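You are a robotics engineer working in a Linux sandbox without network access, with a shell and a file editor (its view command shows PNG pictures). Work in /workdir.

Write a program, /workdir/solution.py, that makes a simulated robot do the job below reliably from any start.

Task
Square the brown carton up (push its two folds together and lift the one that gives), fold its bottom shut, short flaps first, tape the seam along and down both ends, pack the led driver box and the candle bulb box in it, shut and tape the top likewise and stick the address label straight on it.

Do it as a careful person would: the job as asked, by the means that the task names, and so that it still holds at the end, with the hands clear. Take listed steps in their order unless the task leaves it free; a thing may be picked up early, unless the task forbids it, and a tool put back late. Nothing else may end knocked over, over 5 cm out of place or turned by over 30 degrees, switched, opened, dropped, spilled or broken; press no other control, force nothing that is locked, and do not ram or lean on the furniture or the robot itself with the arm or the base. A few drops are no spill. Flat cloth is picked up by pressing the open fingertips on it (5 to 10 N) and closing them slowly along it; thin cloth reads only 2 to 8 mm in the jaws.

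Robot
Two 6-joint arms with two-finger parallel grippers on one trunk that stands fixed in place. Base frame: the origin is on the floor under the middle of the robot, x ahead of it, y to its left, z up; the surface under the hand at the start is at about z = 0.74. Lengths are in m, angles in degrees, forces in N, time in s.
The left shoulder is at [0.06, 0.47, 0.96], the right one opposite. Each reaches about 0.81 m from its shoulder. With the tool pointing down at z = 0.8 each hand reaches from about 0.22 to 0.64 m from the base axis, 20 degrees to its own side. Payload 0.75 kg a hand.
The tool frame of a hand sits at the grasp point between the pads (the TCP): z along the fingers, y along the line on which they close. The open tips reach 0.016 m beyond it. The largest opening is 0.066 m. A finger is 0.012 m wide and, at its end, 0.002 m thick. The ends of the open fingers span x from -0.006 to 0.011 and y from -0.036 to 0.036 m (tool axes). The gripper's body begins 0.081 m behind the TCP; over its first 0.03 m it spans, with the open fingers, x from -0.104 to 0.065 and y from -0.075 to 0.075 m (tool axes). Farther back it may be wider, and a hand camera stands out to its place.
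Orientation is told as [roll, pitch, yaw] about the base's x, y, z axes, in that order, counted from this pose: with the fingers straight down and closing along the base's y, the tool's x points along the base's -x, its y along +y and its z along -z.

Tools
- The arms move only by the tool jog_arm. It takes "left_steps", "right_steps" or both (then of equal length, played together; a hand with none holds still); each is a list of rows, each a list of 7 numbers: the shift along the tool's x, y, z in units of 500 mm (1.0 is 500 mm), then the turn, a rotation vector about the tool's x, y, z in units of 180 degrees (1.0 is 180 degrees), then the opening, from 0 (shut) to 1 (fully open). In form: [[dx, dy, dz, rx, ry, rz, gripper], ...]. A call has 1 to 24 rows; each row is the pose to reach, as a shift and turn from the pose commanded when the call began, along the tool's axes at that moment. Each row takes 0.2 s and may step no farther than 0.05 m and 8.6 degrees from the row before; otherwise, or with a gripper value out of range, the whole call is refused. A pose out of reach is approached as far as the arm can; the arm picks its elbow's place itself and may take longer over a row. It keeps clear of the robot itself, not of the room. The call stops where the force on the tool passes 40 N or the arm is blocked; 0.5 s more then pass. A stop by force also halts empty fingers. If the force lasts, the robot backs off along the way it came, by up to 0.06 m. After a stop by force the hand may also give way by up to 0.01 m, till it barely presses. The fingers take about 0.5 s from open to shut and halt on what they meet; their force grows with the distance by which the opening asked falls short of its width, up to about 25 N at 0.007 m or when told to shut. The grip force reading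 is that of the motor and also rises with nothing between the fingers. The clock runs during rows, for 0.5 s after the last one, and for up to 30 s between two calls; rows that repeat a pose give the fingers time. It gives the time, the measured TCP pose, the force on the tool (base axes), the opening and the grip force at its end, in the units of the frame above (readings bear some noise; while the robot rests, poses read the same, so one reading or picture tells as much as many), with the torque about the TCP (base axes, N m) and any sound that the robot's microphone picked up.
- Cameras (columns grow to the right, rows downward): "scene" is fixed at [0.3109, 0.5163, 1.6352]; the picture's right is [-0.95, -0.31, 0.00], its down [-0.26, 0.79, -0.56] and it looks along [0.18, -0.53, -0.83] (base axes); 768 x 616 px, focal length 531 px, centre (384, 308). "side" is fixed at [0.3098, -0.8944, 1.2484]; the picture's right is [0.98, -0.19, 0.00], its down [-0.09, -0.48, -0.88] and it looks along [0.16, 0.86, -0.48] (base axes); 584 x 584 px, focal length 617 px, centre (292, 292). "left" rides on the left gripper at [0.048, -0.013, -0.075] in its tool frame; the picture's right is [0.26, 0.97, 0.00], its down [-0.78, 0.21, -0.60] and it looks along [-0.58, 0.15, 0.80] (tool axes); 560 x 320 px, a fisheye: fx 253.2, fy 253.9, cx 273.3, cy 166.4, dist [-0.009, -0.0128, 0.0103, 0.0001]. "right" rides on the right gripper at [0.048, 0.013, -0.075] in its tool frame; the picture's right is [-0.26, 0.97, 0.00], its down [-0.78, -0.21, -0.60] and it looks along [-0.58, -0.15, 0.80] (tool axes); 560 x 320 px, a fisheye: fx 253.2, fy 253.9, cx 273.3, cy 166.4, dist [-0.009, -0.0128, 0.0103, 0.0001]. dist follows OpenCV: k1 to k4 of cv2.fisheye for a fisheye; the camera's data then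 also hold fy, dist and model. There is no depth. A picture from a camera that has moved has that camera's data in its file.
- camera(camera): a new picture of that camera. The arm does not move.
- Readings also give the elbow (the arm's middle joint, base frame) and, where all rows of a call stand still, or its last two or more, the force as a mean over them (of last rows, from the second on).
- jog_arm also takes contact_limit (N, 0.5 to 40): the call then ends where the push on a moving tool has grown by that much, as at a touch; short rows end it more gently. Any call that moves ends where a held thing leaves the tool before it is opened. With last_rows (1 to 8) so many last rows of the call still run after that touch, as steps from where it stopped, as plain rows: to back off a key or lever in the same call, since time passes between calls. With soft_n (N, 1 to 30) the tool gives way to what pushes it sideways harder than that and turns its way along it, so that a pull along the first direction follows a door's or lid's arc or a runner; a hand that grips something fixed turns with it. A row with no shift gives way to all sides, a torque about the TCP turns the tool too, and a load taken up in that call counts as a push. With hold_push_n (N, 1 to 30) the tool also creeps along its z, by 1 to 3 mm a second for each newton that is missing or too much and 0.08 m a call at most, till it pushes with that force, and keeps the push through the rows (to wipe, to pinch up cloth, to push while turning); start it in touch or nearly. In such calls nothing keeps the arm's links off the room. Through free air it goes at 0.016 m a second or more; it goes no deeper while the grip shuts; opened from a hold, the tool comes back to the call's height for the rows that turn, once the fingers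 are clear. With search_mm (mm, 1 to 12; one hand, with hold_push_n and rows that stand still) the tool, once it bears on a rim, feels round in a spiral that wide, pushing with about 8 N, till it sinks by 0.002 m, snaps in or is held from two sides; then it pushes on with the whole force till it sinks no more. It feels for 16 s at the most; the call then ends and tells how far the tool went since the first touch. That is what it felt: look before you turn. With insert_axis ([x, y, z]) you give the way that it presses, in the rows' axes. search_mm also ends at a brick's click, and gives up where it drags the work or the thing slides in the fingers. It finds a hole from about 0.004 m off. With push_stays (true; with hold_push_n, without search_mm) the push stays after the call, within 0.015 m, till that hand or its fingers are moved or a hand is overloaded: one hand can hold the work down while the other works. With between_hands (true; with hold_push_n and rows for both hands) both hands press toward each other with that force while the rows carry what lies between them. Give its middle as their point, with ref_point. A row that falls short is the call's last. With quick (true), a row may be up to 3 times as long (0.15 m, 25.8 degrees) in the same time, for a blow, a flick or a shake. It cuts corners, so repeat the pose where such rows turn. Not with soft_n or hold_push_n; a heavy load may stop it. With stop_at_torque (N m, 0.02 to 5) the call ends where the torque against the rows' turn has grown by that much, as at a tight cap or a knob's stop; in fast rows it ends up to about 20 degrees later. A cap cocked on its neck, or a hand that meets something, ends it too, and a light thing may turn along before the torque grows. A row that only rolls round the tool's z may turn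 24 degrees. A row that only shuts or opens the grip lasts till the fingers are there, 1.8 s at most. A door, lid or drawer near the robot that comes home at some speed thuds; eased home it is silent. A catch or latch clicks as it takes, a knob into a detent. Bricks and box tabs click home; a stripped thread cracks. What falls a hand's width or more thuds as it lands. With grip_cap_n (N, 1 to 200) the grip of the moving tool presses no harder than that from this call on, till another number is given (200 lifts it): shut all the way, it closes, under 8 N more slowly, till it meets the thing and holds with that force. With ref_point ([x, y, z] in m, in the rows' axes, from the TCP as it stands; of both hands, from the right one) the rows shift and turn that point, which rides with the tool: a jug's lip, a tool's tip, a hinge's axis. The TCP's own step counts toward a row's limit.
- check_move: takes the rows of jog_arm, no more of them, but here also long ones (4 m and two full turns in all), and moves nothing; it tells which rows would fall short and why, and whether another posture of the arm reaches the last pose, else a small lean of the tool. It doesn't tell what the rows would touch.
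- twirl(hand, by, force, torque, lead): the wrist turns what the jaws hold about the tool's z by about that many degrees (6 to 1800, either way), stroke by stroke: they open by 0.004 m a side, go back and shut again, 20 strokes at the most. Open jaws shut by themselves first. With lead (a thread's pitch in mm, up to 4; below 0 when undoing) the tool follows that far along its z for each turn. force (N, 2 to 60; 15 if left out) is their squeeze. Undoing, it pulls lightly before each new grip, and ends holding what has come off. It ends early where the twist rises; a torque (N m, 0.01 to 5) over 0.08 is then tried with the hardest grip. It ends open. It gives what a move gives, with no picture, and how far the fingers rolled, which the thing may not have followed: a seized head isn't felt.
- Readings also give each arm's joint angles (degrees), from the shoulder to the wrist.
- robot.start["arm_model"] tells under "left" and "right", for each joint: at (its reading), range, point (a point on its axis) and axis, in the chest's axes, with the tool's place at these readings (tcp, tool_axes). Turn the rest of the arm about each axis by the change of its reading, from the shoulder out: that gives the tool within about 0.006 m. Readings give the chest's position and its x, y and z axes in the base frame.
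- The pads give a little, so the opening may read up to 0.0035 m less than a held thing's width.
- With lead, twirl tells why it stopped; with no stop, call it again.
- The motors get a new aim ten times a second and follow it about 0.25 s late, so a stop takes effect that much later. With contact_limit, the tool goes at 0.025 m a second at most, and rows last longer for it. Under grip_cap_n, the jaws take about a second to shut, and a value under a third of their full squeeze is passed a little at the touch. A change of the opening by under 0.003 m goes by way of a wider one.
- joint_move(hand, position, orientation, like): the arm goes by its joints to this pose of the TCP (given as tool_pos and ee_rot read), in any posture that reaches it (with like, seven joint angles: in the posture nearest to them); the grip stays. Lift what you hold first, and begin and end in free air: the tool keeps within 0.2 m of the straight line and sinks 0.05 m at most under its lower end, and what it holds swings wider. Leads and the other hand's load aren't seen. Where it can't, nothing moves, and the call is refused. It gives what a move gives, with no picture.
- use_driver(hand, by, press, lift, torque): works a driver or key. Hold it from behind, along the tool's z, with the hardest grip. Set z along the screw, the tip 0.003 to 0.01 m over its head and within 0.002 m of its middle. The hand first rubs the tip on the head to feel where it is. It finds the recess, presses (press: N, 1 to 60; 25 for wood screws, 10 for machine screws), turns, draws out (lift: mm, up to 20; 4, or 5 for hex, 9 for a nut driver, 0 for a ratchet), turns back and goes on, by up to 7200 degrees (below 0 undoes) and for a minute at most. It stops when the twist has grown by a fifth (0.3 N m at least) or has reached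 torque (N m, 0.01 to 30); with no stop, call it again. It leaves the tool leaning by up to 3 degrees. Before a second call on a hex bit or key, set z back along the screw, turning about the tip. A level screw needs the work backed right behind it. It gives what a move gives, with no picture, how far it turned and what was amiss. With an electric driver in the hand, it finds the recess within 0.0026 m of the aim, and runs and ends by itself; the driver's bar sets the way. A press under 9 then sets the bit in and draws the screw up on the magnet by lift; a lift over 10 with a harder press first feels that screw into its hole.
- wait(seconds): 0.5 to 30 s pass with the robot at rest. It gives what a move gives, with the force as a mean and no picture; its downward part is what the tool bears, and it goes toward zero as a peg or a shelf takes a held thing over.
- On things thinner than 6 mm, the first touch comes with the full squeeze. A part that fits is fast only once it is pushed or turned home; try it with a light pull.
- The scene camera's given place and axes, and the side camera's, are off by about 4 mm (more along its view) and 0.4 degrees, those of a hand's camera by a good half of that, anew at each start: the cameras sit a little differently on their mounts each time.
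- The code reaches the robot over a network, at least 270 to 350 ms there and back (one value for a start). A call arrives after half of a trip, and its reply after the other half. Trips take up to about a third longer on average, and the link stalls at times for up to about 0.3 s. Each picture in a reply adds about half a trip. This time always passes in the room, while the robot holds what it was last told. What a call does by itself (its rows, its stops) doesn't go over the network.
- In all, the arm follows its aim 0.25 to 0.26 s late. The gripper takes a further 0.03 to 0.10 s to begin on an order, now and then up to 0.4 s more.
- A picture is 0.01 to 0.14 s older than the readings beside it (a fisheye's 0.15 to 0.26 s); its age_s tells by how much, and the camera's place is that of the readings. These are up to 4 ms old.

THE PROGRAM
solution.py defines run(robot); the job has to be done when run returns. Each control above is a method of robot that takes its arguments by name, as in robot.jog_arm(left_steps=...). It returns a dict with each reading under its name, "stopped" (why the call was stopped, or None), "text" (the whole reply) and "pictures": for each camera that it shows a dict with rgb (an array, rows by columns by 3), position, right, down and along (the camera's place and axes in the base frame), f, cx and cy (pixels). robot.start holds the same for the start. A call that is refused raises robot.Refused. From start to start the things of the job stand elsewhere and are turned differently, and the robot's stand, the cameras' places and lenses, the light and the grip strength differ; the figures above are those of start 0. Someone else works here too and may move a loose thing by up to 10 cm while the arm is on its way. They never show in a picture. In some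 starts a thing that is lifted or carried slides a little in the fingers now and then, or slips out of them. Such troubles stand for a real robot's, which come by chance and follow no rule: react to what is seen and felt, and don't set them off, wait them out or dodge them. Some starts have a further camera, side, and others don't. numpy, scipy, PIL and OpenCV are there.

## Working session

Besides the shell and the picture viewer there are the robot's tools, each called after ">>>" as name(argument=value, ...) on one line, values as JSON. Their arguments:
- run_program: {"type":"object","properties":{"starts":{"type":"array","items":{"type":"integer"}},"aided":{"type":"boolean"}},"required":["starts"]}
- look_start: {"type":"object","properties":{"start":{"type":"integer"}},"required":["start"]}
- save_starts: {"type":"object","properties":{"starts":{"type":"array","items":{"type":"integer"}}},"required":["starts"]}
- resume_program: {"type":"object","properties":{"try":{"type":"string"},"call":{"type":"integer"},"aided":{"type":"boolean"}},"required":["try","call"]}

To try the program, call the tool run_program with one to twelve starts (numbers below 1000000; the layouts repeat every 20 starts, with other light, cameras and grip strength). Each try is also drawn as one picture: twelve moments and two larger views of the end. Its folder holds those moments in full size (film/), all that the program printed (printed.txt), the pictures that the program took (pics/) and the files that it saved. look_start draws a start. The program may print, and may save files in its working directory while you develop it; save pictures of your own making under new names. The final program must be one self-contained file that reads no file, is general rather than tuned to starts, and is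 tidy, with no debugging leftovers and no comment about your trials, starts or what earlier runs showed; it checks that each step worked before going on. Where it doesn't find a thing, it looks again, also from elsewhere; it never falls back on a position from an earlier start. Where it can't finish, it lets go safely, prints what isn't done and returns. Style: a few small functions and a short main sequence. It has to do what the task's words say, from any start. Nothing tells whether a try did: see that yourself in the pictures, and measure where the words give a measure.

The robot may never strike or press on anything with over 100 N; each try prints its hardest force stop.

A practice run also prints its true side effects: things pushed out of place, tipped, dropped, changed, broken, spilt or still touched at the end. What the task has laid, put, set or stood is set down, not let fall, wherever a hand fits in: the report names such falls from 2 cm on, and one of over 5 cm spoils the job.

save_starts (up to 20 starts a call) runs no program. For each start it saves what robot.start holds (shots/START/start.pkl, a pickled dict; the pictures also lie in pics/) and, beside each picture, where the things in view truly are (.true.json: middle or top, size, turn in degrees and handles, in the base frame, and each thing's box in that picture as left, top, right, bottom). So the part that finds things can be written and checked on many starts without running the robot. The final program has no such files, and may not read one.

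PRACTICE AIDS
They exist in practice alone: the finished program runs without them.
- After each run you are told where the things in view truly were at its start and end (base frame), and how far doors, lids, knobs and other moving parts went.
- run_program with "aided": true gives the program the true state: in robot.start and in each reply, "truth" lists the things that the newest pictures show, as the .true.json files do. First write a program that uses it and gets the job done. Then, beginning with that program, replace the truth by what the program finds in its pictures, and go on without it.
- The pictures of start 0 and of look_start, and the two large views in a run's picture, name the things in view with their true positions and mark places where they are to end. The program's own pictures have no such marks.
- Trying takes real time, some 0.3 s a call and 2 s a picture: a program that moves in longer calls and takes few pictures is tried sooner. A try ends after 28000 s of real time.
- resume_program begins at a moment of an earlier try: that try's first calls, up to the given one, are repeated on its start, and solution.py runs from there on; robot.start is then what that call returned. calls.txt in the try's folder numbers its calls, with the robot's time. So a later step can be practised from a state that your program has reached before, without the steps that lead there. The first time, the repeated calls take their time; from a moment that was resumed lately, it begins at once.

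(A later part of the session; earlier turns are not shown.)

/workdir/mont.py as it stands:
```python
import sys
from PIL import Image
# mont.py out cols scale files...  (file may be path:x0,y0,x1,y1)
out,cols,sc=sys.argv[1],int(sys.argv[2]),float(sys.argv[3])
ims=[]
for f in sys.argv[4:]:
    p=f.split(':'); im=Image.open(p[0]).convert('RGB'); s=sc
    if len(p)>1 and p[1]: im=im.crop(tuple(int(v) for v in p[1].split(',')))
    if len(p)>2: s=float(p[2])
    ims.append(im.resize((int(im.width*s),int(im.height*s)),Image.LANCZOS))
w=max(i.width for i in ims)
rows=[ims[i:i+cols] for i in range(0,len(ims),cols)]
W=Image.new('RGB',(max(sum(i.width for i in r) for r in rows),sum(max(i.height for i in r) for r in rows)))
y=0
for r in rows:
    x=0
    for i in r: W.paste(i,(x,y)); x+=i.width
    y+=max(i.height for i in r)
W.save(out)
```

View /workdir/v/a.png

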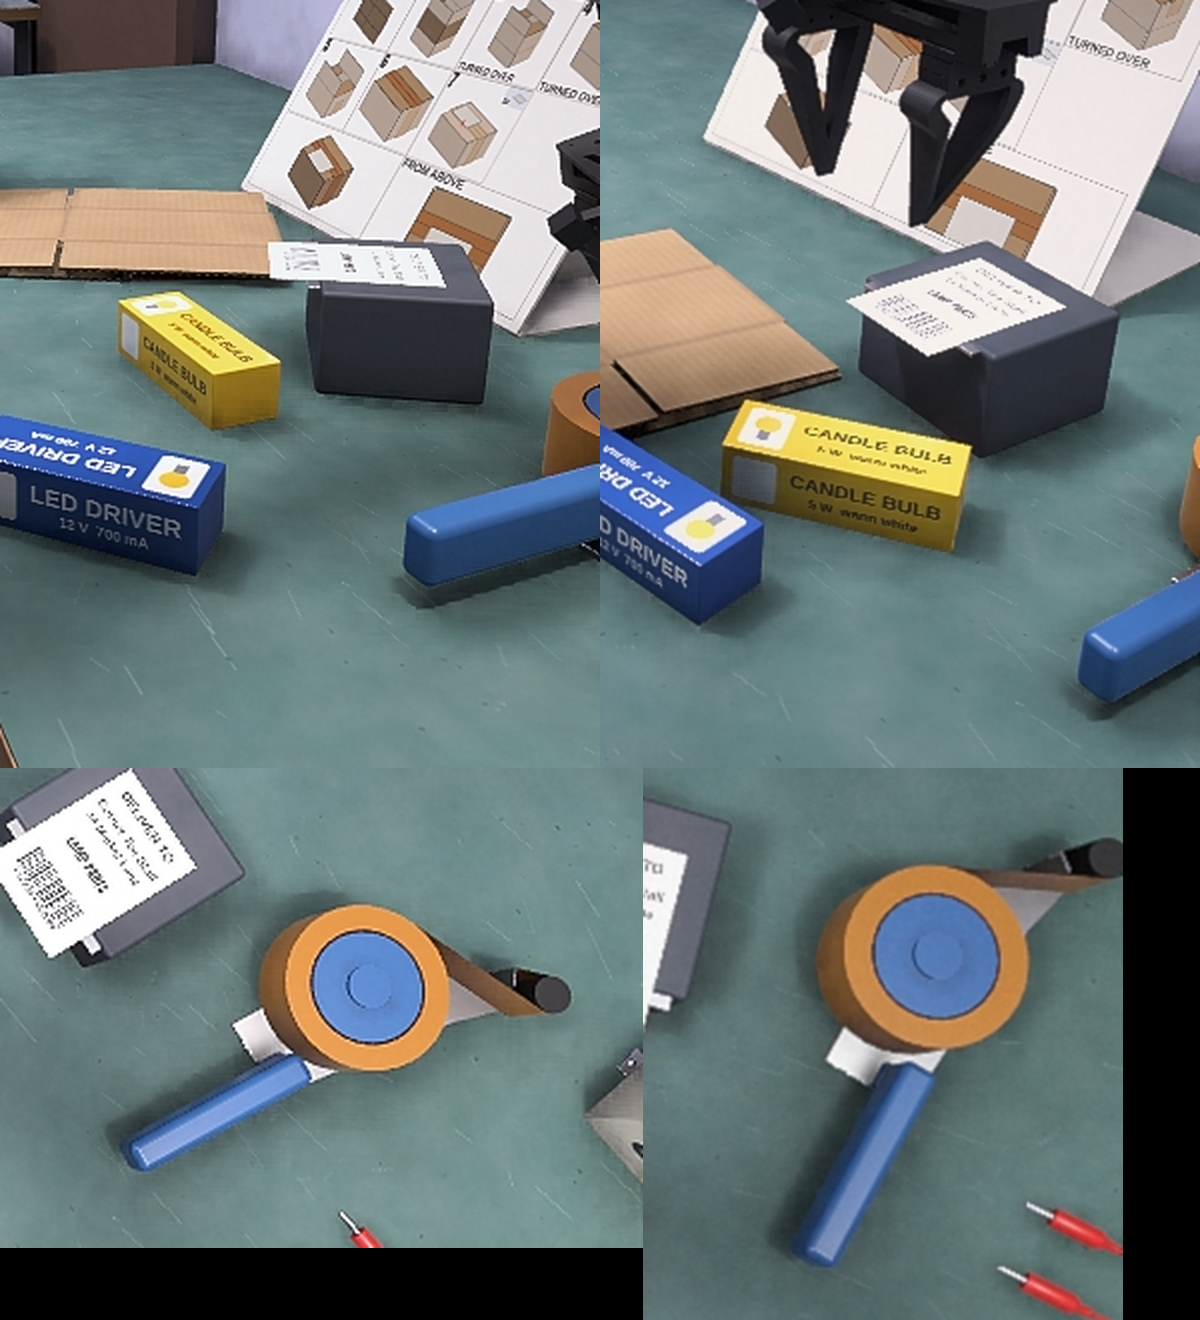

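```bash
cd /workdir; cat > lib.py <<'E'
import numpy as np, time, os, sys, pickle, json
from scipy.spatial.transform import Rotation as Rot
from scipy.optimize import least_squares
np.set_printoptions(precision=4,suppress=True,linewidth=170)
R0=np.diag([-1.,1,-1])
A=lambda *a: np.array(a,float)
def unit(v): v=np.asarray(v,float); return v/np.linalg.norm(v)
def rot(axis,deg): return Rot.from_rotvec(unit(axis)*np.radians(deg)).as_matrix()
X,Y,Z=np.eye(3)
def rpy(r,p,y): return Rot.from_euler('xyz',[r,p,y],degrees=True).as_matrix()@R0
def to_rpy(R): return Rot.from_matrix(R@R0).as_euler('xyz',degrees=True)
def frame(z,y):
    z=unit(z); y=np.asarray(y,float); y=unit(y-z*(y@z)); return np.c_[np.cross(y,z),y,z]
def fk(side,q):
    """q: 6 joint angles deg"""
    s=1 if side=='right' else -1
    q=np.radians(q)
    R=Rot.from_rotvec(Z*q[0]*s).as_matrix(); p=A(0.06,-0.47*s,0.96); pts=[p]
    R=R@Rot.from_rotvec(Y*q[1]).as_matrix(); p=p+R@A(0.05955,0,0.3); pts.append(p)
    R=R@Rot.from_rotvec(Y*(q[2]-np.pi/2)).as_matrix(); p=p+R@A(0.3,0,0); pts.append(p)
    R=R@Rot.from_rotvec(X*q[3]*s).as_matrix()@Rot.from_rotvec(Y*q[4]).as_matrix()@Rot.from_rotvec(X*q[5]*s).as_matrix()
    p=p+R@A(0.1997,0,0)
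    return p,R@np.array([[0,0,1],[0,1,0],[-1,0,0.]]),pts
LO=A(-175,-104,2,-175,-105,-175); HI=A(175,70,178,175,126,175)
def ik(side,p,R,flip=False):
    s=1 if side=='right' else -1
    w=p-0.1997*R[:,2]-A(0.06,-0.47*s,0.96)
    q0=np.arctan2(w[1],w[0]); r=np.hypot(w[0],w[1]); d=np.linalg.norm(w)
    a=np.hypot(.05955,.3); b=.3
    if d>a+b: return None
    e1=np.arctan2(w[2],r)+np.arccos(np.clip((a*a+d*d-b*b)/(2*a*d),-1,1))
    q1=np.arctan2(.3,.05955)-e1
    e2=np.arctan2(w[2]-a*np.sin(e1),r-a*np.cos(e1))
    q2=-e2-q1+np.pi/2
    Rf=Rot.from_rotvec(Z*q0).as_matrix()@Rot.from_rotvec(Y*(-e2)).as_matrix()
    M=Rf.T@R@np.array([[0,0,1],[0,1,0],[-1,0,0.]]).T
    e=Rot.from_matrix(M).as_euler('XYX',degrees=True)
    if flip: e=A(e[0]+180,-e[1],e[2]+180); e=(e+180)%360-180
    return A(np.degrees(q0)*s,np.degrees(q1),np.degrees(q2),e[0]*s,e[1],e[2]*s)
class Bot:
    def __init__(s,robot,state=None):
        s.r=robot; s.last=robot.start; s.truth={}; s.n=0; s.log=[]
        s.cmd={}; s.open={}
        s.note(robot.start)
        if state:
            s.cmd,s.open=pickle.load(open(state,'rb'))
        else:
            for h in ('left','right'):
                s.cmd[h]=s.meas(h); s.open[h]=1.0
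    def save(s,name=None):
        pickle.dump((s.cmd,s.open),open(name or f'state_{s.n}.pkl','wb'))
    def note(s,r):
        if 'left_tool_pos' in r: s.last=r
        for t in r.get('truth',[]): s.truth[t['name']]=t
    def call(s,name,**k):
        r=getattr(s.r,name)(**k); s.n+=1; s.note(r)
        if r.get('stopped'): print('  STOPPED',s.n,name,r['stopped'])
        for l in r['text'].split('\n'):
            if not l.startswith(('time','left_','right_','chest','taken','left joints allow','right joints allow')) and name!='check_move': print('  >>',s.n,l)
        return r
    def meas(s,h): return np.array(s.last[h+'_tool_pos']),rpy(*s.last[h+'_ee_rot'])
    def q(s,h): return np.delete(np.array(s.last[h+'_joint angles']),2)
    def show(s,tag='',hs=('left','right')):
        for h in hs:
            p,R=s.meas(h); c,Rc=s.cmd[h]
            print(f"[{s.n}] {tag} {h[0]} p",p,'err',np.round((p-c)*1000,1),np.round(np.degrees(Rot.from_matrix(R@Rc.T).as_rotvec()),1),'F',s.last[h+'_ft_force'],'w',s.last[h+'_grip_width'],'g',s.last[h+'_gripper_force'])
    def jm(s,h,p,R,like=None):
        q=ik(h,np.array(p,float),R) if like is None else like
        k={} if q is None else dict(like=[float(v) for v in np.insert(q,2,0)])
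        r=s.call('joint_move',hand=h,position=[float(v) for v in p],orientation=[float(v) for v in to_rpy(R)],**k)
        s.cmd[h]=(np.array(p,float),R); s.save(); return r
    def rows(s,paths,**k):
        n=len(next(iter(paths.values())))
        for i in range(0,n,24):
            args={}
            for h,P in paths.items():
                p0,Ra=s.cmd[h]
                args[h+'_steps']=[[*map(float,Ra.T@(p-p0)/0.5),*map(float,Rot.from_matrix(Ra.T@R).as_rotvec()/np.pi),float(g)] for p,R,g in P[i:i+24]]
            r=s.call('jog_arm',**args,**k)
            for h,P in paths.items():
                p,R,g=P[i:i+24][-1]; s.cmd[h]=(p,R); s.open[h]=g
                if r['stopped']: s.cmd[h]=s.meas(h)
            s.save()
            if r['stopped']: break
        return r
    def go(s,left=None,right=None,step=0.03,turn=6,hold=0,**k):
        """each: list of (p,R,g) waypoints (None keeps)"""
        W={h:(w if isinstance(w,list) else [w]) for h,w in (('left',left),('right',right)) if w is not None}
        cur={h:(*s.cmd[h],s.open[h]) for h in W}; out={h:[] for h in W}
        for i in range(len(next(iter(W.values())))):
            nx={h:tuple(c if v is None else v for v,c in zip((tuple(W[h][i])+(None,None))[:3],cur[h])) for h in W}
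            rv={h:Rot.from_matrix(nx[h][1]@cur[h][1].T).as_rotvec() for h in W}
            n=max(1,*[int(np.ceil(max(np.linalg.norm(nx[h][0]-cur[h][0])/step,np.degrees(np.linalg.norm(rv[h]))/turn)-1e-6)) for h in W])
            for h in W:
                for j in range(1,n+1):
                    t=j/n; out[h].append((cur[h][0]+(nx[h][0]-cur[h][0])*t,Rot.from_rotvec(rv[h]*t).as_matrix()@cur[h][1],cur[h][2]+(nx[h][2]-cur[h][2])*t))
            cur=nx
        for h in W: out[h]+=[out[h][-1]]*hold
        return s.rows(out,**k)
    def by(s,h,d,**k): return s.go(**{h:(s.cmd[h][0]+np.array(d,float),)},**k)
    def grip(s,h,g,hold=3,**k): return s.go(**{h:(None,None,g)},hold=hold,**k)
    def pic(s,c): 
        r=s.call('camera',camera=c); s.save(); return r['pictures'][c]
    def carton(s,tag=''):
        T={t['name']:t for t in s.r_truth()}
        c=T.get('brown carton')
        print('   ',tag,'carton',c and (c['centre'],c['yaw'],c['tilt']),{k[13:].replace('bottom','b').replace(' flap','').replace('top','t'):v['now'] for k,v in sorted(T.items()) if 'now' in v and 'carton' in k})
    def r_truth(s): return s.last.get('truth',[])
E
python3 -c "
from lib import *
for i in range(3):
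    s=pickle.load(open(f'shots/{i}/start.pkl','rb'))
    for h in ('left','right'):
        m=s['arm_model'][h]; q=np.delete(m['at'],2); p,R,pts=fk(h,q)
        print(p-A(0,0,.96)-m['tcp'],np.abs(R.T-m['tool_axes']).max(),ik(h,p,R)-q)
"
```

```text
[-0.0001  0.     -0.    ] 0.0008541529594099408 [ 0.  0.  0. -0. -0.  0.]
[-0.0001 -0.      0.    ] 0.0009523452896330175 [ 0. -0. -0.  0.  0.  0.]
[-0.0001  0.      0.0001] 0.0008559216589277829 [ 0.  0. -0.  0.  0.  0.]
[-0.0001 -0.      0.    ] 0.0008619908029596241 [ 0.  0.  0.  0.  0. -0.]
[-0.0001  0.      0.    ] 0.0008063403919127158 [ 0.  0. -0. -0.  0.  0.]
[-0.0001 -0.0001  0.    ] 0.0007436612993913534 [ 0. -0.  0. -0. -0.  0.]
```

```bash
cd /workdir; cat > solution.py <<'E'
import sys; sys.path.insert(0,'/workdir')
from lib import *
def run(robot):
    b=Bot(robot)
    c=b.truth['brown carton']; a=np.radians(c['yaw']); u=A(np.cos(a),np.sin(a),0); v=np.cross(Z,u); o=A(*c['centre'][:2],0.74)
    t=np.radians(25)
    RL=frame(-Z*np.cos(t)+u*np.sin(t),-v); RR=frame(-Z*np.cos(t)-u*np.sin(t),v)
    print(to_rpy(RL),to_rpy(RR))
    tip=lambda p,R:p-0.016*R[:,2]
    pl=o-0.125*u; pr=o+0.265*u
    for h,p,R in (('left',pl,RL),('right',pr,RR)):
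        print(h,ik(h,tip(p,R),R))
        b.jm(h,tip(p+0.1*Z,R),R)
    b.go(left=(tip(pl+0.03*Z,RL),),right=(tip(pr+0.03*Z,RR),)); b.show()
    for z in (0.02,0.012,0.006,0.0,-0.005,-0.01):
        b.go(left=(tip(pl+z*Z,RL),),right=(tip(pr+z*Z,RR),),hold=2); b.show(f'z{z}')
    b.go(left=(tip(pl+0.002*Z,RL),),right=(tip(pr+0.002*Z,RR),),hold=2); b.show()
    b.pic('side');b.pic('left');b.pic('right')
    for d in (0.015,0.025,0.03,0.035,0.04,0.05,0.06,0.07):
        b.go(left=(tip(pl+0.002*Z+d*u,RL),),right=(tip(pr+0.002*Z-d*u,RR),),step=0.005,hold=2); b.show(f'd{d}'); b.carton()
    b.pic('side');b.pic('scene')
E
```

```text
(no output)
```

>>> run_program(starts=[11], aided=true)

```text
start 11: the program ran to its end; ended at 36 s after 23 calls; force stops 9, the hardest at 61 N; side effects: order back is still touched; order left is still touched; order label feed is still touched; order label is still touched; picture: runs/003_start11/film.png
truly, at the start (base frame, m): brown carton middle [0.398, 0.082, 0.742], turned -70.0 degrees; led driver box middle [0.337, -0.233, 0.76], turned -67.0 degrees; brown carton inside top [0.357, 0.066, 0.813], turned -70.0 degrees; candle bulb box middle [0.471, -0.287, 0.76], turned 94.0 degrees; address label middle [0.602, -0.194, 0.815], turned -62.0 degrees; brown carton left bottom flap middle [0.311, 0.081, 0.748], turned to 0.0 degrees (shut 90.0, open 0.0); brown carton front bottom flap middle [0.318, 0.052, 0.742], turned to 0.0 degrees (shut 90.0, open 0.0); brown carton back bottom flap middle [0.366, -0.079, 0.751], turned to 0.0 degrees (shut 90.0, open 0.0); brown carton left wall middle [0.388, 0.11, 0.748], turned to 2.0 degrees (shut 90.0, open 0.0); brown carton right bottom flap middle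 [0.38, -0.106, 0.744], turned to -0.0 degrees (shut 90.0, open 0.0); brown carton back wall middle [0.447, -0.049, 0.751], turned to 178.0 degrees (shut 90.0, open 0.0); label feeder middle [0.625, -0.182, 0.777], turned -62.0 degrees; brown carton right wall middle [0.458, -0.078, 0.744], turned to 2.0 degrees (shut 90.0, open 0.0); brown carton left top flap middle [0.465, 0.139, 0.748], turned to 0.0 degrees (shut 90.0, open 0.0); brown carton front top flap middle [0.479, 0.112, 0.742], turned to 0.0 degrees (shut 90.0, open 0.0); brown carton back top flap middle [0.528, -0.019, 0.751], turned to 0.0 degrees (shut 90.0, open 0.0)
truly, at the end (base frame, m): brown carton middle [0.412, 0.058, 0.742], turned -70.0 degrees; led driver box middle [0.337, -0.233, 0.76], turned -67.0 degrees; brown carton inside top [0.37, 0.043, 0.813], turned -70.0 degrees; candle bulb box middle [0.471, -0.287, 0.76], turned 94.0 degrees; address label middle [0.608, -0.188, 0.815], turned -65.0 degrees; brown carton left wall middle [0.401, 0.086, 0.748], turned to 2.0 degrees (shut 90.0, open 0.0); brown carton back wall middle [0.46, -0.073, 0.751], turned to 178.0 degrees (shut 90.0, open 0.0); brown carton back top flap middle [0.541, -0.043, 0.75], turned to 0.0 degrees (shut 90.0, open 0.0); brown carton left bottom flap middle [0.324, 0.058, 0.748], turned to 0.0 degrees (shut 90.0, open 0.0); brown carton right bottom flap middle [0.393, -0.13, 0.744], turned to 0.1 degrees (shut 90.0, open 0.0); brown carton left top flap middle [0.479, 0.115, 0.748], turned to 0.0 degrees (shut 90.0, open 0.0); brown carton back bottom flap middle [0.379, -0.103, 0.751], turned to 0.0 degrees (shut 90.0, open 0.0); brown carton front bottom flap middle [0.331, 0.028, 0.742], turned to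 0.1 degrees (shut 90.0, open 0.0); label feeder middle [0.631, -0.177, 0.777], turned -65.0 degrees; brown carton front top flap middle [0.493, 0.088, 0.742], turned to 0.1 degrees (shut 90.0, open 0.0); blue tape gun middle [0.676, -0.379, 0.769], turned 1.0 degrees
truly, parts that move: brown carton left bottom flap turns from 90 (shut) to 0 (open) degrees: 0 at the start, 0 to 0 on the way, 0 at the end; brown carton front bottom flap turns from 90 (shut) to 0 (open) degrees: 0 at the start, 0 to 0.1 on the way, 0.1 at the end; brown carton back bottom flap turns from 90 (shut) to 0 (open) degrees: 0 at the start, 0 to 0 on the way, 0 at the end; brown carton left wall turns from 90 (shut) to 0 (open) degrees: 2 at the start, 2 to 2 on the way, 2 at the end; brown carton right bottom flap turns from 90 (shut) to 0 (open) degrees: -0 at the start, -0 to 0.1 on the way, 0.1 at the end; brown carton back wall turns from 90 (shut) to 0 (open) degrees: 178 at the start, 178 to 178 on the way, 178 at the end; brown carton right wall turns from 90 (shut) to 0 (open) degrees: 2 at the start, 2 to 2 on the way, 2 at the end; brown carton left top flap turns from 90 (shut) to 0 (open) degrees: 0 at the start, 0 to 0 on the way, 0 at the end
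mit at 46 N (the readings are from after the stop); the commanded pose is now the measured one
  >> 18 stops so far: 8, the hardest at 61 N
  >> 18 stopped in row 2 (right hand): the force on the tool passed its limit at 46 N (the readings are from after the stop); the commanded pose is now the measured one
[18] d0.04 l p [0.3678 0.1719 0.7609] err [0. 0. 0.] [0. 0. 0.] F [3.1, -3.2, 2.6] w 0.0657 g 0.1
[18] d0.04 r p [ 0.4991 -0.1538  0.7813] err [0. 0. 0.] [0. 0. 0.] F [-7.3, -3.6, 6.0] w 0.0651 g 0.1
     carton ([0.405, 0.066, 0.742], -70.0, 0) {'back t': 0.0, 'back wall': 178.0, 'front b': 0.0, 'front t': 0.1, 'left b': 0.0, 'left t': 0.0, 'left wall': 2.0, 'right b': -0.0, 'right t': -0.0, 'right wall': 2.0}
  >> 19 stops so far: 8, the hardest at 61 N
[19] d0.05 l p [0.3722 0.1639 0.7611] err [2.2 5.1 4.6] [-0.4  0.   0.7] F [-7.4, 7.3, 12.7] w 0.0659 g 0.0
[19] d0.05 r p [ 0.4976 -0.1419  0.7737] err [ 23.8 -15.5  17.2] [ 0.9 -2.2 -2.2] F [-0.9, -7.2, 16.4] w 0.0657 g 0.0
     carton ([0.41, 0.059, 0.742], -70.0, 0) {'back b': 0.0, 'back t': 0.0, 'back wall': 178.0, 'front b': 0.1, 'left b': 0.0, 'left t': 0.0, 'left wall': 2.0, 'right b': 0.1, 'right t': 0.0, 'right wall': 2.0}
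  >> 20 stops so far: 8, the hardest at 61 N
[20] d0.06 l p [0.3749 0.1627 0.7606] err [ 1.4 13.3  4.1] [0.  0.5 0.7] F [-17.5, 20.4, 22.4] w 0.0655 g 0.1
[20] d0.06 r p [ 0.4987 -0.1401  0.7733] err [ 28.3 -23.1  16.8] [ 0.8 -1.7 -3.4] F [-11.5, -16.3, 19.9] w 0.0647 g 0.0
     carton ([0.412, 0.058, 0.742], -70.0, 0) {'back b': 0.0, 'back t': -0.0, 'back wall': 178.0, 'front b': 0.1, 'left b': 0.0, 'left t': 0.0, 'left wall': 2.0, 'right b': 0.1, 'right t': 0.0, 'right wall': 2.0}
  STOPPED 21 jog_arm stopped in row 2 (left hand): the force on the tool passed its limit at 43 N (the readings are from after the stop); the commanded pose is now the measured one
  >> 21 stops so far: 9, the hardest at 61 N
  >> 21 stopped in row 2 (left hand): the force on the tool passed its limit at 43 N (the readings are from after the stop); the commanded pose is now the measured one
[21] d0.07 l p [0.3748 0.1621 0.7617] err [0. 0. 0.] [0. 0. 0.] F [-0.9, 2.0, 7.8] w 0.0653 g 0.2
[21] d0.07 r p [ 0.4977 -0.1394  0.7735] err [0. 0. 0.] [0. 0. 0.] F [-5.9, -3.3, 3.7] w 0.0647 g 0.0
     carton ([0.412, 0.058, 0.742], -70.0, 0) {'back b': 0.0, 'back t': 0.0, 'back wall': 178.0, 'front b': 0.1, 'left b': 0.0, 'left t': 0.0, 'left wall': 2.0, 'right b': 0.1, 'right t': 0.0, 'right wall': 2.0}
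```

```bash
cd /workdir; grep -v '>>' runs/003_start11/printed.txt | cut -c1-170 | head -32; P=runs/003_start11/pics; ls $P; python3 mont.py v/a.png 2 1 $P/023_side.png $P/024_scene.png
```

```text
[ -0.  25. 110.] [ -0.  25. -70.]
left [ 34.9962  26.243  126.7374  66.9124  15.2799  81.4377]
right [25.2967 49.0718 76.8611 30.6215 55.7057 77.3968]
[3]  l p [0.3511 0.2058 0.7818] err [-1.8 -0.  -2.7] [ 0.2  0.4 -0.6] F [0.6, -1.9, 2.3] w 0.0659 g 0.2
[3]  r p [ 0.4907 -0.1643  0.7928] err [-0.2  9.1  8.3] [ 0.9 -1.5  2.5] F [-1.2, 1.8, 13.4] w 0.0655 g 0.1
[4] z0.02 l p [0.3511 0.206  0.7718] err [-1.8  0.2 -2.7] [ 0.1  0.5 -0.2] F [0.5, 0.6, 2.3] w 0.0659 g 0.1
[4] z0.02 r p [ 0.492  -0.1636  0.7922] err [ 1.1  9.8 17.7] [ 1.2 -1.9  2.4] F [-10.2, -5.0, 26.4] w 0.0638 g 0.0
[5] z0.012 l p [0.3504 0.2068 0.7641] err [-2.5  1.  -2.4] [ 0.2  0.6 -0.3] F [-1.4, 0.6, 3.5] w 0.0659 g 0.0
[5] z0.012 r p [ 0.4927 -0.1632  0.7914] err [ 1.8 10.2 24.9] [ 1.4 -2.2  2.3] F [-15.4, -8.8, 33.0] w 0.0628 g 0.0
  STOPPED 6 jog_arm stopped in row 3 (right hand): the force on the tool passed its limit at 45 N (the readings are from after the stop); the commanded pose is now the me
[6] z0.006 l p [0.3491 0.2082 0.7588] err [0. 0. 0.] [0. 0. 0.] F [-0.6, -0.2, -3.4] w 0.0659 g 0.0
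[6] z0.006 r p [ 0.4915 -0.1635  0.7923] err [0. 0. 0.] [0. 0. 0.] F [-8.5, -5.6, 6.6] w 0.0638 g 0.1
  STOPPED 7 jog_arm stopped in row 4 (right hand): the force on the tool passed its limit at 49 N (the readings are from after the stop); the commanded pose is now the me
[7] z0.0 l p [0.3526 0.2056 0.7592] err [0. 0. 0.] [0. 0. 0.] F [2.9, -3.1, -0.9] w 0.0659 g 0.0
[7] z0.0 r p [ 0.4934 -0.1615  0.7911] err [0. 0. 0.] [0. 0. 0.] F [0.4, 0.7, -0.5] w 0.0601 g 0.1
  STOPPED 8 jog_arm stopped in row 4 (right hand): the force on the tool passed its limit at 47 N (the readings are from after the stop); the commanded pose is now the me
[8] z-0.005 l p [0.3525 0.2046 0.7577] err [0. 0. 0.] [0. 0. 0.] F [-2.9, 1.9, 4.9] w 0.0659 g 0.1
[8] z-0.005 r p [ 0.4939 -0.1629  0.789 ] err [0. 0. 0.] [0. 0. 0.] F [-11.1, -6.2, 7.3] w 0.0643 g 0.1
  STOPPED 9 jog_arm stopped in row 3 (right hand): the force on the tool passed its limit at 61 N (the readings are from after the stop); the commanded pose is now the me
[9] z-0.01 l p [0.3531 0.2039 0.7578] err [0. 0. 0.] [0. 0. 0.] F [-2.4, 0.7, 4.0] w 0.0659 g 0.1
[9] z-0.01 r p [ 0.4944 -0.1628  0.788 ] err [0. 0. 0.] [0. 0. 0.] F [-5.6, -4.6, 6.8] w 0.064 g 0.1
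  STOPPED 10 jog_arm stopped in row 4 (right hand): the force on the tool passed its limit at 47 N (the readings are from after the stop); the commanded pose is now the m
[10]  l p [0.3535 0.204  0.758 ] err [0. 0. 0.] [0. 0. 0.] F [-0.8, 1.7, 2.4] w 0.0659 g 0.1
[10]  r p [ 0.4951 -0.1629  0.7861] err [0. 0. 0.] [0. 0. 0.] F [0.3, -0.7, 5.9] w 0.0643 g 0.0
[14] d0.015 l p [0.3574 0.1928 0.7588] err [-0.7  1.1  2.3] [-0.  -0.2 -0.3] F [-4.5, 2.4, 2.9] w 0.0659 g 0.1
[14] d0.015 r p [ 0.4966 -0.1615  0.7833] err [10.8 -2.2 26.8] [ 1.5 -2.6  0.5] F [-11.6, -10.4, 25.7] w 0.0636 g 0.1
     carton ([0.398, 0.082, 0.742], -70.0, 0) {'back t': 0.0, 'back wall': 178.0, 'front b': 0.0, 'front t': 0.0, 'left b': 0.0, 'left t': 0.0, 'left wall': 2.0, 'right b
  STOPPED 15 jog_arm stopped in row 4 (right hand): the force on the tool passed its limit at 42 N (the readings are from after the stop); the commanded pose is now the m
[15] d0.025 l p [0.3615 0.1843 0.759 ] err [0. 0. 0.] [0. 0. 0.] F [-1.3, 0.5, 2.8] w 0.0657 g 0.1
[15] d0.025 r p [ 0.4954 -0.1613  0.784 ] err [0. 0. 0.] [0. 0. 0.] F [-7.7, -4.4, 5.4] w 0.0647 g 0.0
     carton ([0.401, 0.075, 0.742], -70.0, 0) {'back t': 0.0, 'back wall': 178.0, 'front b': 0.0, 'front t': 0.0, 'left b': 0.0, 'left t': 0.0, 'left wall': 2.0, 'right b
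  STOPPED 16 jog_arm stopped in row 10 (right hand): the force on the tool passed its limit at 42 N (the readings are from after the stop); the commanded pose is now the 
000_left.json
000_left.png
000_right.json
000_right.png
000_scene.json
000_scene.png
000_side.json
000_side.png
013_side.json
013_side.png
015_left.json
015_left.png
016_right.json
016_right.png
028_side.json
028_side.png
029_scene.json
029_scene.pngTraceback (most recent call last):
  File "/workdir/mont.py", line 7, in <module>
    p=f.split(':'); im=Image.open(p[0]).convert('RGB'); s=sc
                       ~~~~~~~~~~^^^^^^
    fp = builtins.open(filename, "rb")
FileNotFoundError: [Errno 2] No such file or directory: 'runs/003_start11/pics/023_side.png'
```

View /workdir/v/a.png

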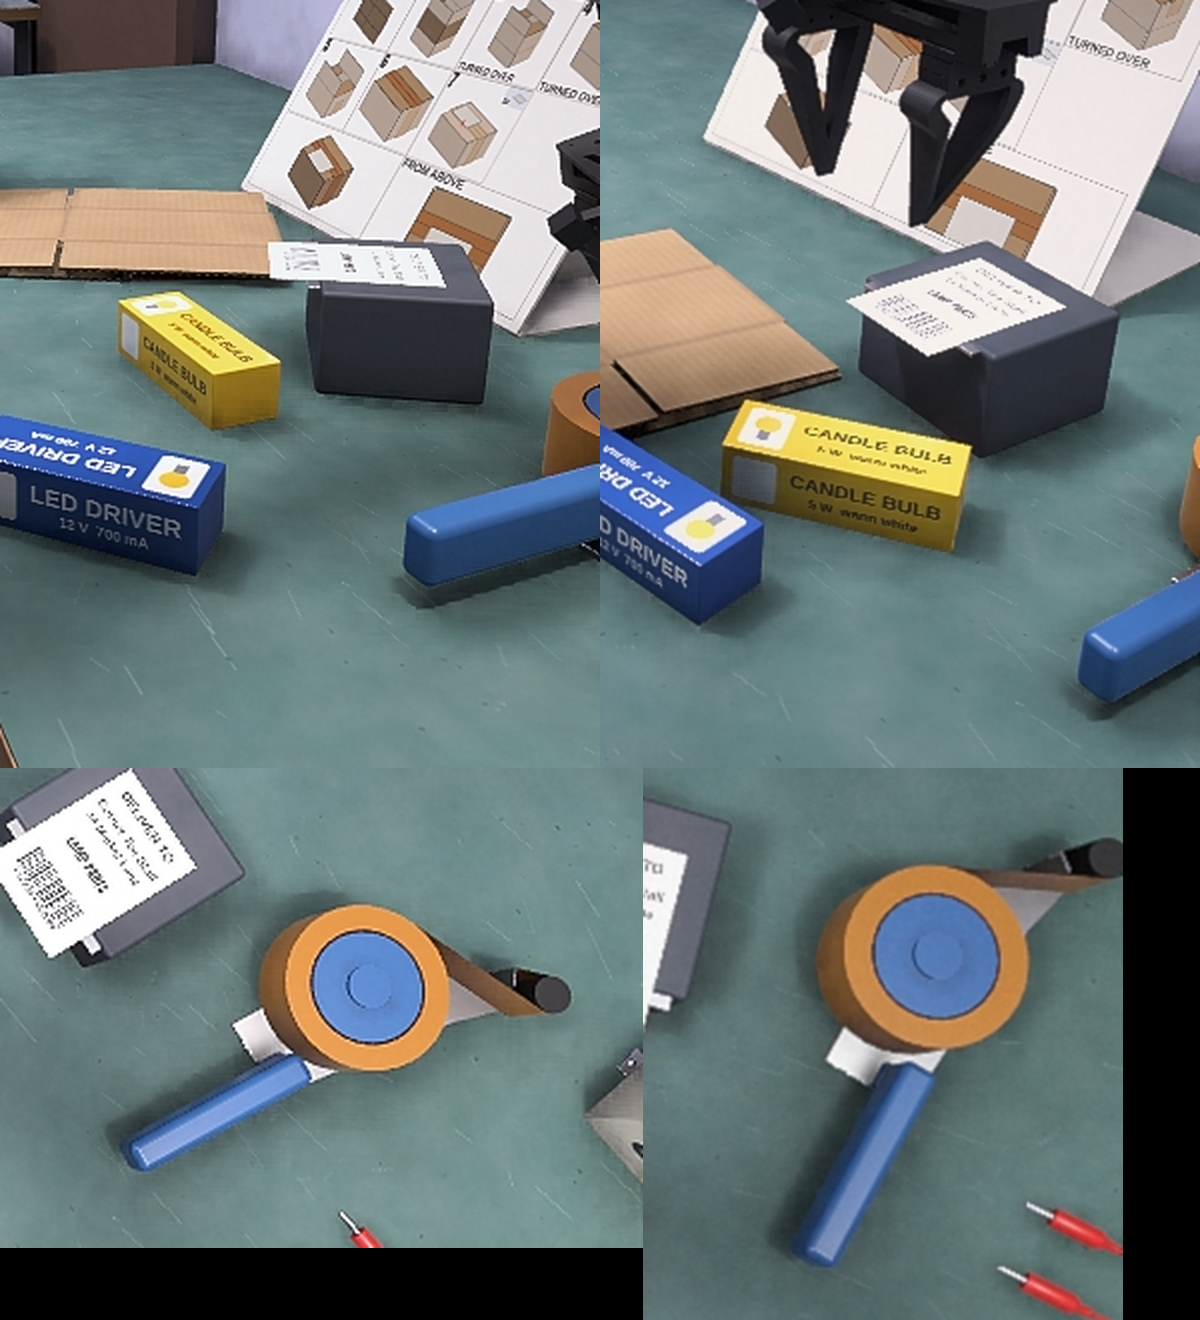

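```bash
cd /workdir; P=runs/003_start11/pics; python3 mont.py v/a.png 2 1.3 $P/028_side.png:100,50,584,450 $P/029_scene.png:200,50,650,450
```

```text
(no output)
```

View /workdir/v/a.png

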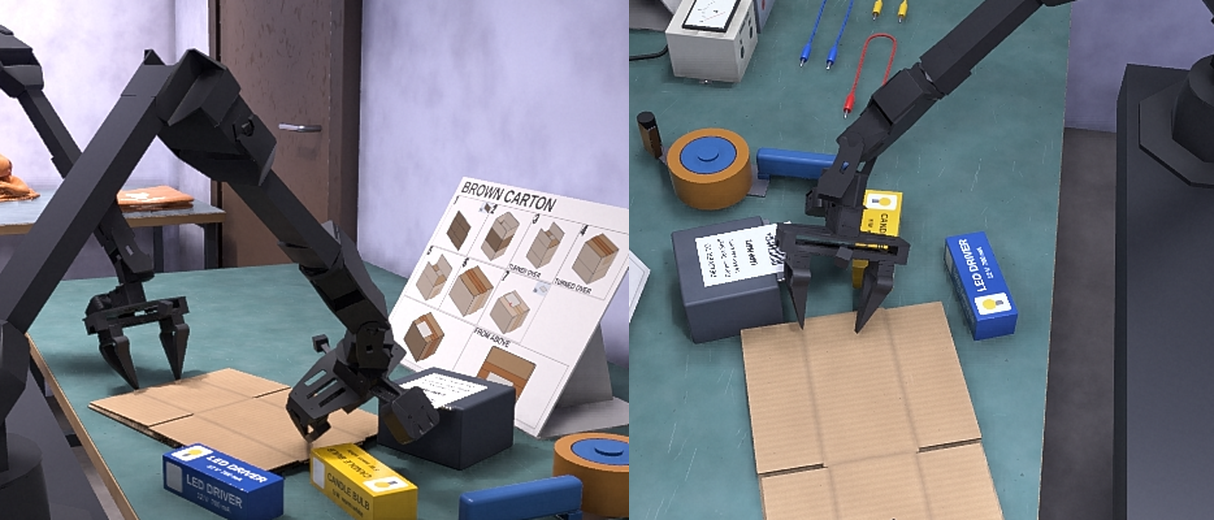

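```bash
cd /workdir; python3 - <<'E'
s=open('lib.py').read()
s=s.replace("class Bot:\n    def __init__(s,robot,state=None):\n","class Bot:\n    def __init__(s,robot,state=None):\n        sys.stdout=open('log.txt','w',buffering=1)\n")
s=s.replace("'chest','taken',","'chest','taken','stops so far','stopped in',")
s=s.replace("r['stopped'])\n        for l","r['stopped'][:110])\n        for l")
s=s.replace("s.cmd,s.open=pickle.load(open(state,'rb'))","s.cmd,s.open=pickle.load(open(state,'rb')); s.n=int(state.split('_')[-1][:-4])")
s=s.replace("def r_truth(s): return s.last.get('truth',[])","def r_truth(s): return s.tr")
s=s.replace("        for t in r.get('truth',[]): s.truth","        s.tr=r.get('truth',[])\n        for t in r.get('truth',[]): s.truth")
s+='''
tip=lambda p,R:np.array(p,float)-0.016*R[:,2]
def flat(b):
    c=b.truth['brown carton']; a=np.radians(c['yaw']); u=A(np.cos(a),np.sin(a),0)
    return A(*c['centre'][:2],0.74)+0.07*u,u,np.cross(Z,u)
'''
open('lib.py','w').write(s)
E
cat > solution.py <<'E'
import sys; sys.path.insert(0,'/workdir')
from lib import *
def run(robot):
    b=Bot(robot)
    o,u,v=flat(b)
    R=rpy(0,0,20)
    b.jm('right',A(0.33,-0.3,1.0),R0)
    b.jm('left',tip(o+0.06*Z,R),R)
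    for z in (0.02,0.01,0.0,-0.006):
        b.go(left=(tip(o+z*Z,R),),hold=2,step=0.01); b.show(f'z{z}',['left'])
    b.carton()
    g=A(0.42,0.07,0.74)
    b.go(left=(tip(g-0.006*Z,R0),R0),step=0.012,hold=2); b.show('drag',['left']); b.carton()
    b.by('left',0.1*Z); b.carton()
    o,u,v=flat(b); print(o,u)
    t=np.radians(25)
    RL=frame(-Z*np.cos(t)-u*np.sin(t),-v); RR=frame(-Z*np.cos(t)+u*np.sin(t),v)
    print(to_rpy(RL),to_rpy(RR))
    pl=o+0.195*u; pr=o-0.195*u
    for h,p,R in (('left',pl,RL),('right',pr,RR)):
        print(h,ik(h,tip(p,R),R))
        b.jm(h,tip(p+0.1*Z,R),R)
    b.go(left=(tip(pl+0.03*Z,RL),),right=(tip(pr+0.03*Z,RR),)); b.show()
    for z in (0.012,0.006,0.0,-0.005):
        b.go(left=(tip(pl+z*Z,RL),),right=(tip(pr+z*Z,RR),),hold=2); b.show(f'z{z}')
    b.go(left=(tip(pl+0.002*Z,RL),),right=(tip(pr+0.002*Z,RR),),hold=2); b.show()
    b.pic('scene');b.pic('left');b.pic('right')
    for d in (0.015,0.025,0.03,0.035,0.04,0.05,0.06):
        r=b.go(left=(tip(pl+0.002*Z-d*u,RL),),right=(tip(pr+0.002*Z+d*u,RR),),step=0.005,hold=2); b.show(f'd{d}'); b.carton()
        if r['stopped']: break
    b.pic('side');b.pic('scene')
E
```

```text
(no output)
```

>>> run_program(starts=[12], aided=true)

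```text
start 12: the program ran to its end; ended at 37 s after 23 calls; force stops 3, the hardest at 49 N; side effects: none; picture: runs/004_start12/film.png
truly, at the start (base frame, m): brown carton middle [0.481, 0.231, 0.742], turned 110.0 degrees; led driver box middle [0.354, -0.21, 0.76], turned 61.0 degrees; brown carton inside top [0.523, 0.247, 0.813], turned 110.0 degrees; candle bulb box middle [0.464, -0.198, 0.76], turned -86.0 degrees; address label middle [0.663, -0.159, 0.815], turned -88.0 degrees; brown carton left top flap middle [0.414, 0.174, 0.748], turned to 0.0 degrees (shut 90.0, open 0.0); brown carton front top flap middle [0.4, 0.201, 0.742], turned to 0.0 degrees (shut 90.0, open 0.0); brown carton back top flap middle [0.352, 0.332, 0.751], turned to 0.0 degrees (shut 90.0, open 0.0); brown carton left wall middle [0.492, 0.203, 0.748], turned to 2.0 degrees (shut 90.0, open 0.0); brown carton right top flap middle [0.345, 0.362, 0.744], turned to -0.0 degrees (shut 90.0, open 0.0); brown carton back wall middle [0.432, 0.362, 0.751], turned to 178.0 degrees (shut 90.0, open 0.0); brown carton right wall middle [0.422, 0.391, 0.744], turned to 2.0 degrees (shut 90.0, open 0.0); brown carton left bottom flap middle [0.569, 0.232, 0.748], turned to 0.0 degrees (shut 90.0, open 0.0); brown carton front bottom flap middle [0.562, 0.261, 0.742], turned to 0.0 degrees (shut 90.0, open 0.0); brown carton back bottom flap middle [0.513, 0.392, 0.751], turned to 0.0 degrees (shut 90.0, open 0.0); brown carton right bottom flap middle [0.499, 0.419, 0.744], turned to -0.0 degrees (shut 90.0, open 0.0)
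truly, at the end (base frame, m): brown carton middle [0.45, 0.057, 0.742], turned 109.0 degrees; led driver box middle [0.354, -0.21, 0.76], turned 61.0 degrees; brown carton inside top [0.492, 0.072, 0.813], turned 109.0 degrees; candle bulb box middle [0.464, -0.198, 0.76], turned -86.0 degrees; address label middle [0.663, -0.159, 0.815], turned -88.0 degrees; brown carton left wall middle [0.46, 0.029, 0.748], turned to 2.0 degrees (shut 90.0, open 0.0); brown carton right wall middle [0.394, 0.218, 0.744], turned to 2.0 degrees (shut 90.0, open 0.0); brown carton left bottom flap middle [0.538, 0.056, 0.748], turned to 0.0 degrees (shut 90.0, open 0.0); brown carton back wall middle [0.404, 0.189, 0.751], turned to 178.0 degrees (shut 90.0, open 0.0); brown carton right top flap middle [0.316, 0.191, 0.744], turned to 0.0 degrees (shut 90.0, open 0.0); brown carton left top flap middle [0.382, 0.002, 0.748], turned to 0.0 degrees (shut 90.0, open 0.0); brown carton right bottom flap middle [0.472, 0.245, 0.744], turned to -0.0 degrees (shut 90.0, open 0.0); brown carton back top flap middle [0.323, 0.161, 0.751], turned to 0.0 degrees (shut 90.0, open 0.0); brown carton front top flap middle [0.368, 0.029, 0.742], turned to 0.2 degrees (shut 90.0, open 0.0); brown carton back bottom flap middle [0.486, 0.217, 0.751], turned to 0.0 degrees (shut 90.0, open 0.0); label feeder middle [0.689, -0.158, 0.777], turned -88.0 degrees
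truly, parts that move: brown carton left top flap turns from 90 (shut) to 0 (open) degrees: 0 at the start, 0 to 0 on the way, 0 at the end; brown carton front top flap turns from 90 (shut) to 0 (open) degrees: 0 at the start, 0 to 0.2 on the way, 0.2 at the end; brown carton back top flap turns from 90 (shut) to 0 (open) degrees: 0 at the start, 0 to 0 on the way, 0 at the end; brown carton left wall turns from 90 (shut) to 0 (open) degrees: 2 at the start, 2 to 2 on the way, 2 at the end; brown carton right top flap turns from 90 (shut) to 0 (open) degrees: -0 at the start, -0 to -0 on the way, 0 at the end; brown carton back wall turns from 90 (shut) to 0 (open) degrees: 178 at the start, 178 to 178 on the way, 178 at the end; brown carton right wall turns from 90 (shut) to 0 (open) degrees: 2 at the start, 2 to 2 on the way, 2 at the end; brown carton left bottom flap turns from 90 (shut) to 0 (open) degrees: 0 at the start, 0 to 0 on the way, 0 at the end
```

```bash
cd /workdir; cat > last.sh <<'E'
#!/bin/bash
# last.sh [cols scale]: print the newest log, montage of the pictures the program took
R=$(ls -d runs/* | sort -V | tail -1); echo $R; cut -c1-230 $R/log.txt | tail -${N:-60}
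F=$(ls $R/pics/*.png | grep -v /000_ | tail -${K:-6}); echo $F | sed "s#$R/pics/##g"
[ -n "$F" ] && python3 mont.py v/a.png ${1:-2} ${2:-1} $F
E
chmod +x last.sh; ./last.sh 3 0.8
```

```text
runs/004_start12
[3] z0.02 l p [0.4561 0.2961 0.7744] err [-1.  -0.7 -1.6] [ 0.1  0.3 -0.2] F [1.4, -0.4, 2.4] w 0.066 g 0.1
[4] z0.01 l p [0.4567 0.2961 0.7701] err [-0.4 -0.7  4.1] [ 0.   0.  -0.7] F [-3.0, 1.4, 18.7] w 0.0651 g 0.0
[5] z0.0 l p [0.4586 0.2953 0.7698] err [ 1.5 -1.5 13.8] [-0.3 -0.7 -1.5] F [-10.6, 6.1, 32.9] w 0.0644 g 0.2
  STOPPED 6 jog_arm stopped in row 3 (left hand): the force on the tool passed its limit at 40 N (the readings are from after the 
[6] z-0.006 l p [0.4601 0.2951 0.7702] err [0. 0. 0.] [0. 0. 0.] F [-2.0, 1.3, 6.1] w 0.0655 g 0.1
     carton ([0.484, 0.229, 0.742], 110.0, 0) {'back b': 0.0, 'back t': 0.0, 'back wall': 178.0, 'front b': 0.1, 'front t': 0.1, 'left b': 0.0, 'left t': 0.0, 'left wall': 2.0, 'right b': -0.0, 'right t': -0.0, 'right wall': 2.0}
[7] drag l p [0.4474 0.083  0.77  ] err [27.4 13.  20. ] [-0.8 -2.   3.1] F [-4.3, 13.5, 19.9] w 0.0646 g 0.0
     carton ([0.468, 0.062, 0.742], 112.0, 0) {'back b': 0.0, 'back t': 0.0, 'back wall': 178.0, 'front b': 0.1, 'front t': 0.2, 'left b': 0.0, 'left t': 0.0, 'left wall': 2.0, 'right b': -0.0, 'right t': 0.0, 'right wall': 2.0}
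     carton ([0.45, 0.057, 0.742], 109.0, 0) {'back b': 0.0, 'back t': 0.0, 'back wall': 178.0, 'front b': 0.1, 'front t': 0.2, 'left b': 0.0, 'left t': 0.0, 'left wall': 2.0, 'right b': -0.0, 'right t': 0.0, 'right wall': 2.0}
[0.4272 0.1232 0.74  ] [-0.3256  0.9455  0.    ]
[  0. -25. -71.] [  0. -25. 109.]
left [  15.5477   22.844   135.0062   71.019    21.5989 -122.4757]
right [ 35.0217  59.7325  54.7424  27.6136  61.2074 -86.5605]
[11]  l p [0.3617 0.3134 0.7836] err [ 0.2 -0.6 -0.9] [-0.1  0.1 -0.6] F [1.2, -0.9, 3.1] w 0.066 g 0.1
[11]  r p [ 0.4907 -0.0713  0.7787] err [-2.2 -3.7 -5.8] [-0.7  0.5 -0.1] F [1.8, 0.6, 3.0] w 0.066 g 0.0
[12] z0.012 l p [0.3609 0.3137 0.7676] err [-0.6 -0.3  1.1] [-0.2  0.1 -0.3] F [1.9, -0.3, 2.5] w 0.066 g 0.1
[12] z0.012 r p [ 0.4902 -0.0716  0.7623] err [-2.7 -4.  -4.2] [-0.7  0.5 -0.1] F [-1.3, -3.3, 7.2] w 0.066 g 0.1
[13] z0.006 l p [0.3604 0.3141 0.7608] err [-1.1  0.1  0.3] [-0.1  0.3 -0.1] F [0.6, 0.1, 2.6] w 0.066 g 0.1
[13] z0.006 r p [ 0.4905 -0.0717  0.7622] err [-2.4 -4.1  1.7] [-0.5  0.8 -0.3] F [-7.3, -8.4, 14.5] w 0.066 g 0.0
[14] z0.0 l p [0.3607 0.3142 0.7596] err [-0.8  0.2  5.1] [-0.6 -0.  -0.1] F [-9.5, 9.9, 29.3] w 0.066 g 0.1
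[14] z0.0 r p [ 0.491  -0.0718  0.7619] err [-1.9 -4.2  7.4] [-0.3  0.9 -0.6] F [-6.5, -9.0, 19.5] w 0.066 g 0.0
  STOPPED 15 jog_arm stopped in row 3 (left hand): the force on the tool passed its limit at 49 N (the readings are from after the 
[15] z-0.005 l p [0.3602 0.3147 0.7599] err [0. 0. 0.] [0. 0. 0.] F [-2.6, 2.7, 7.2] w 0.066 g 0.1
[15] z-0.005 r p [ 0.4913 -0.0717  0.7621] err [0. 0. 0.] [0. 0. 0.] F [0.0, -0.4, 2.1] w 0.0655 g 0.1
[16]  l p [0.3605 0.3141 0.7601] err [-1.   0.1  3.6] [-0.2 -0.4 -0.6] F [-4.9, 4.5, 12.6] w 0.066 g 0.1
[16]  r p [ 0.4947 -0.0691  0.7622] err [ 1.8 -1.5  5.7] [ 0.2 -0.4 -0.1] F [-12.3, -8.8, 4.0] w 0.066 g 0.0
[20] d0.015 l p [0.3681 0.3107 0.7601] err [ 1.7 10.9  3.6] [-0.  -0.3  1.2] F [-11.5, 12.7, 20.0] w 0.066 g 0.1
[20] d0.015 r p [ 0.4964 -0.0601  0.7622] err [ 8.4 -6.7  5.7] [-0.  -0.7 -0.5] F [-11.8, -9.8, 4.5] w 0.066 g 0.1
     carton ([0.45, 0.057, 0.742], 109.0, 0) {'back b': 0.0, 'back t': 0.0, 'back wall': 178.0, 'front t': 0.2, 'left b': 0.0, 'left t': 0.0, 'left wall': 2.0, 'right b': -0.0, 'right t': 0.0, 'right wall': 2.0}
  STOPPED 21 jog_arm stopped in row 3 (left hand): the force on the tool passed its limit at 40 N (the readings are from after the 
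[21] d0.025 l p [0.3684 0.3096 0.7604] err [0. 0. 0.] [0. 0. 0.] F [0.5, 4.0, 7.2] w 0.066 g 0.1
[21] d0.025 r p [ 0.4933 -0.0527  0.7625] err [0. 0. 0.] [0. 0. 0.] F [7.4, 7.9, -1.1] w 0.066 g 0.1
     carton ([0.45, 0.057, 0.742], 109.0, 0) {'back b': 0.0, 'back t': 0.0, 'back wall': 178.0, 'front t': 0.2, 'left b': 0.0, 'left t': 0.0, 'left wall': 2.0, 'right b': -0.0, 'right t': 0.0, 'right wall': 2.0}
021_scene.png 022_left.png 023_right.png 026_side.png 027_scene.png
```

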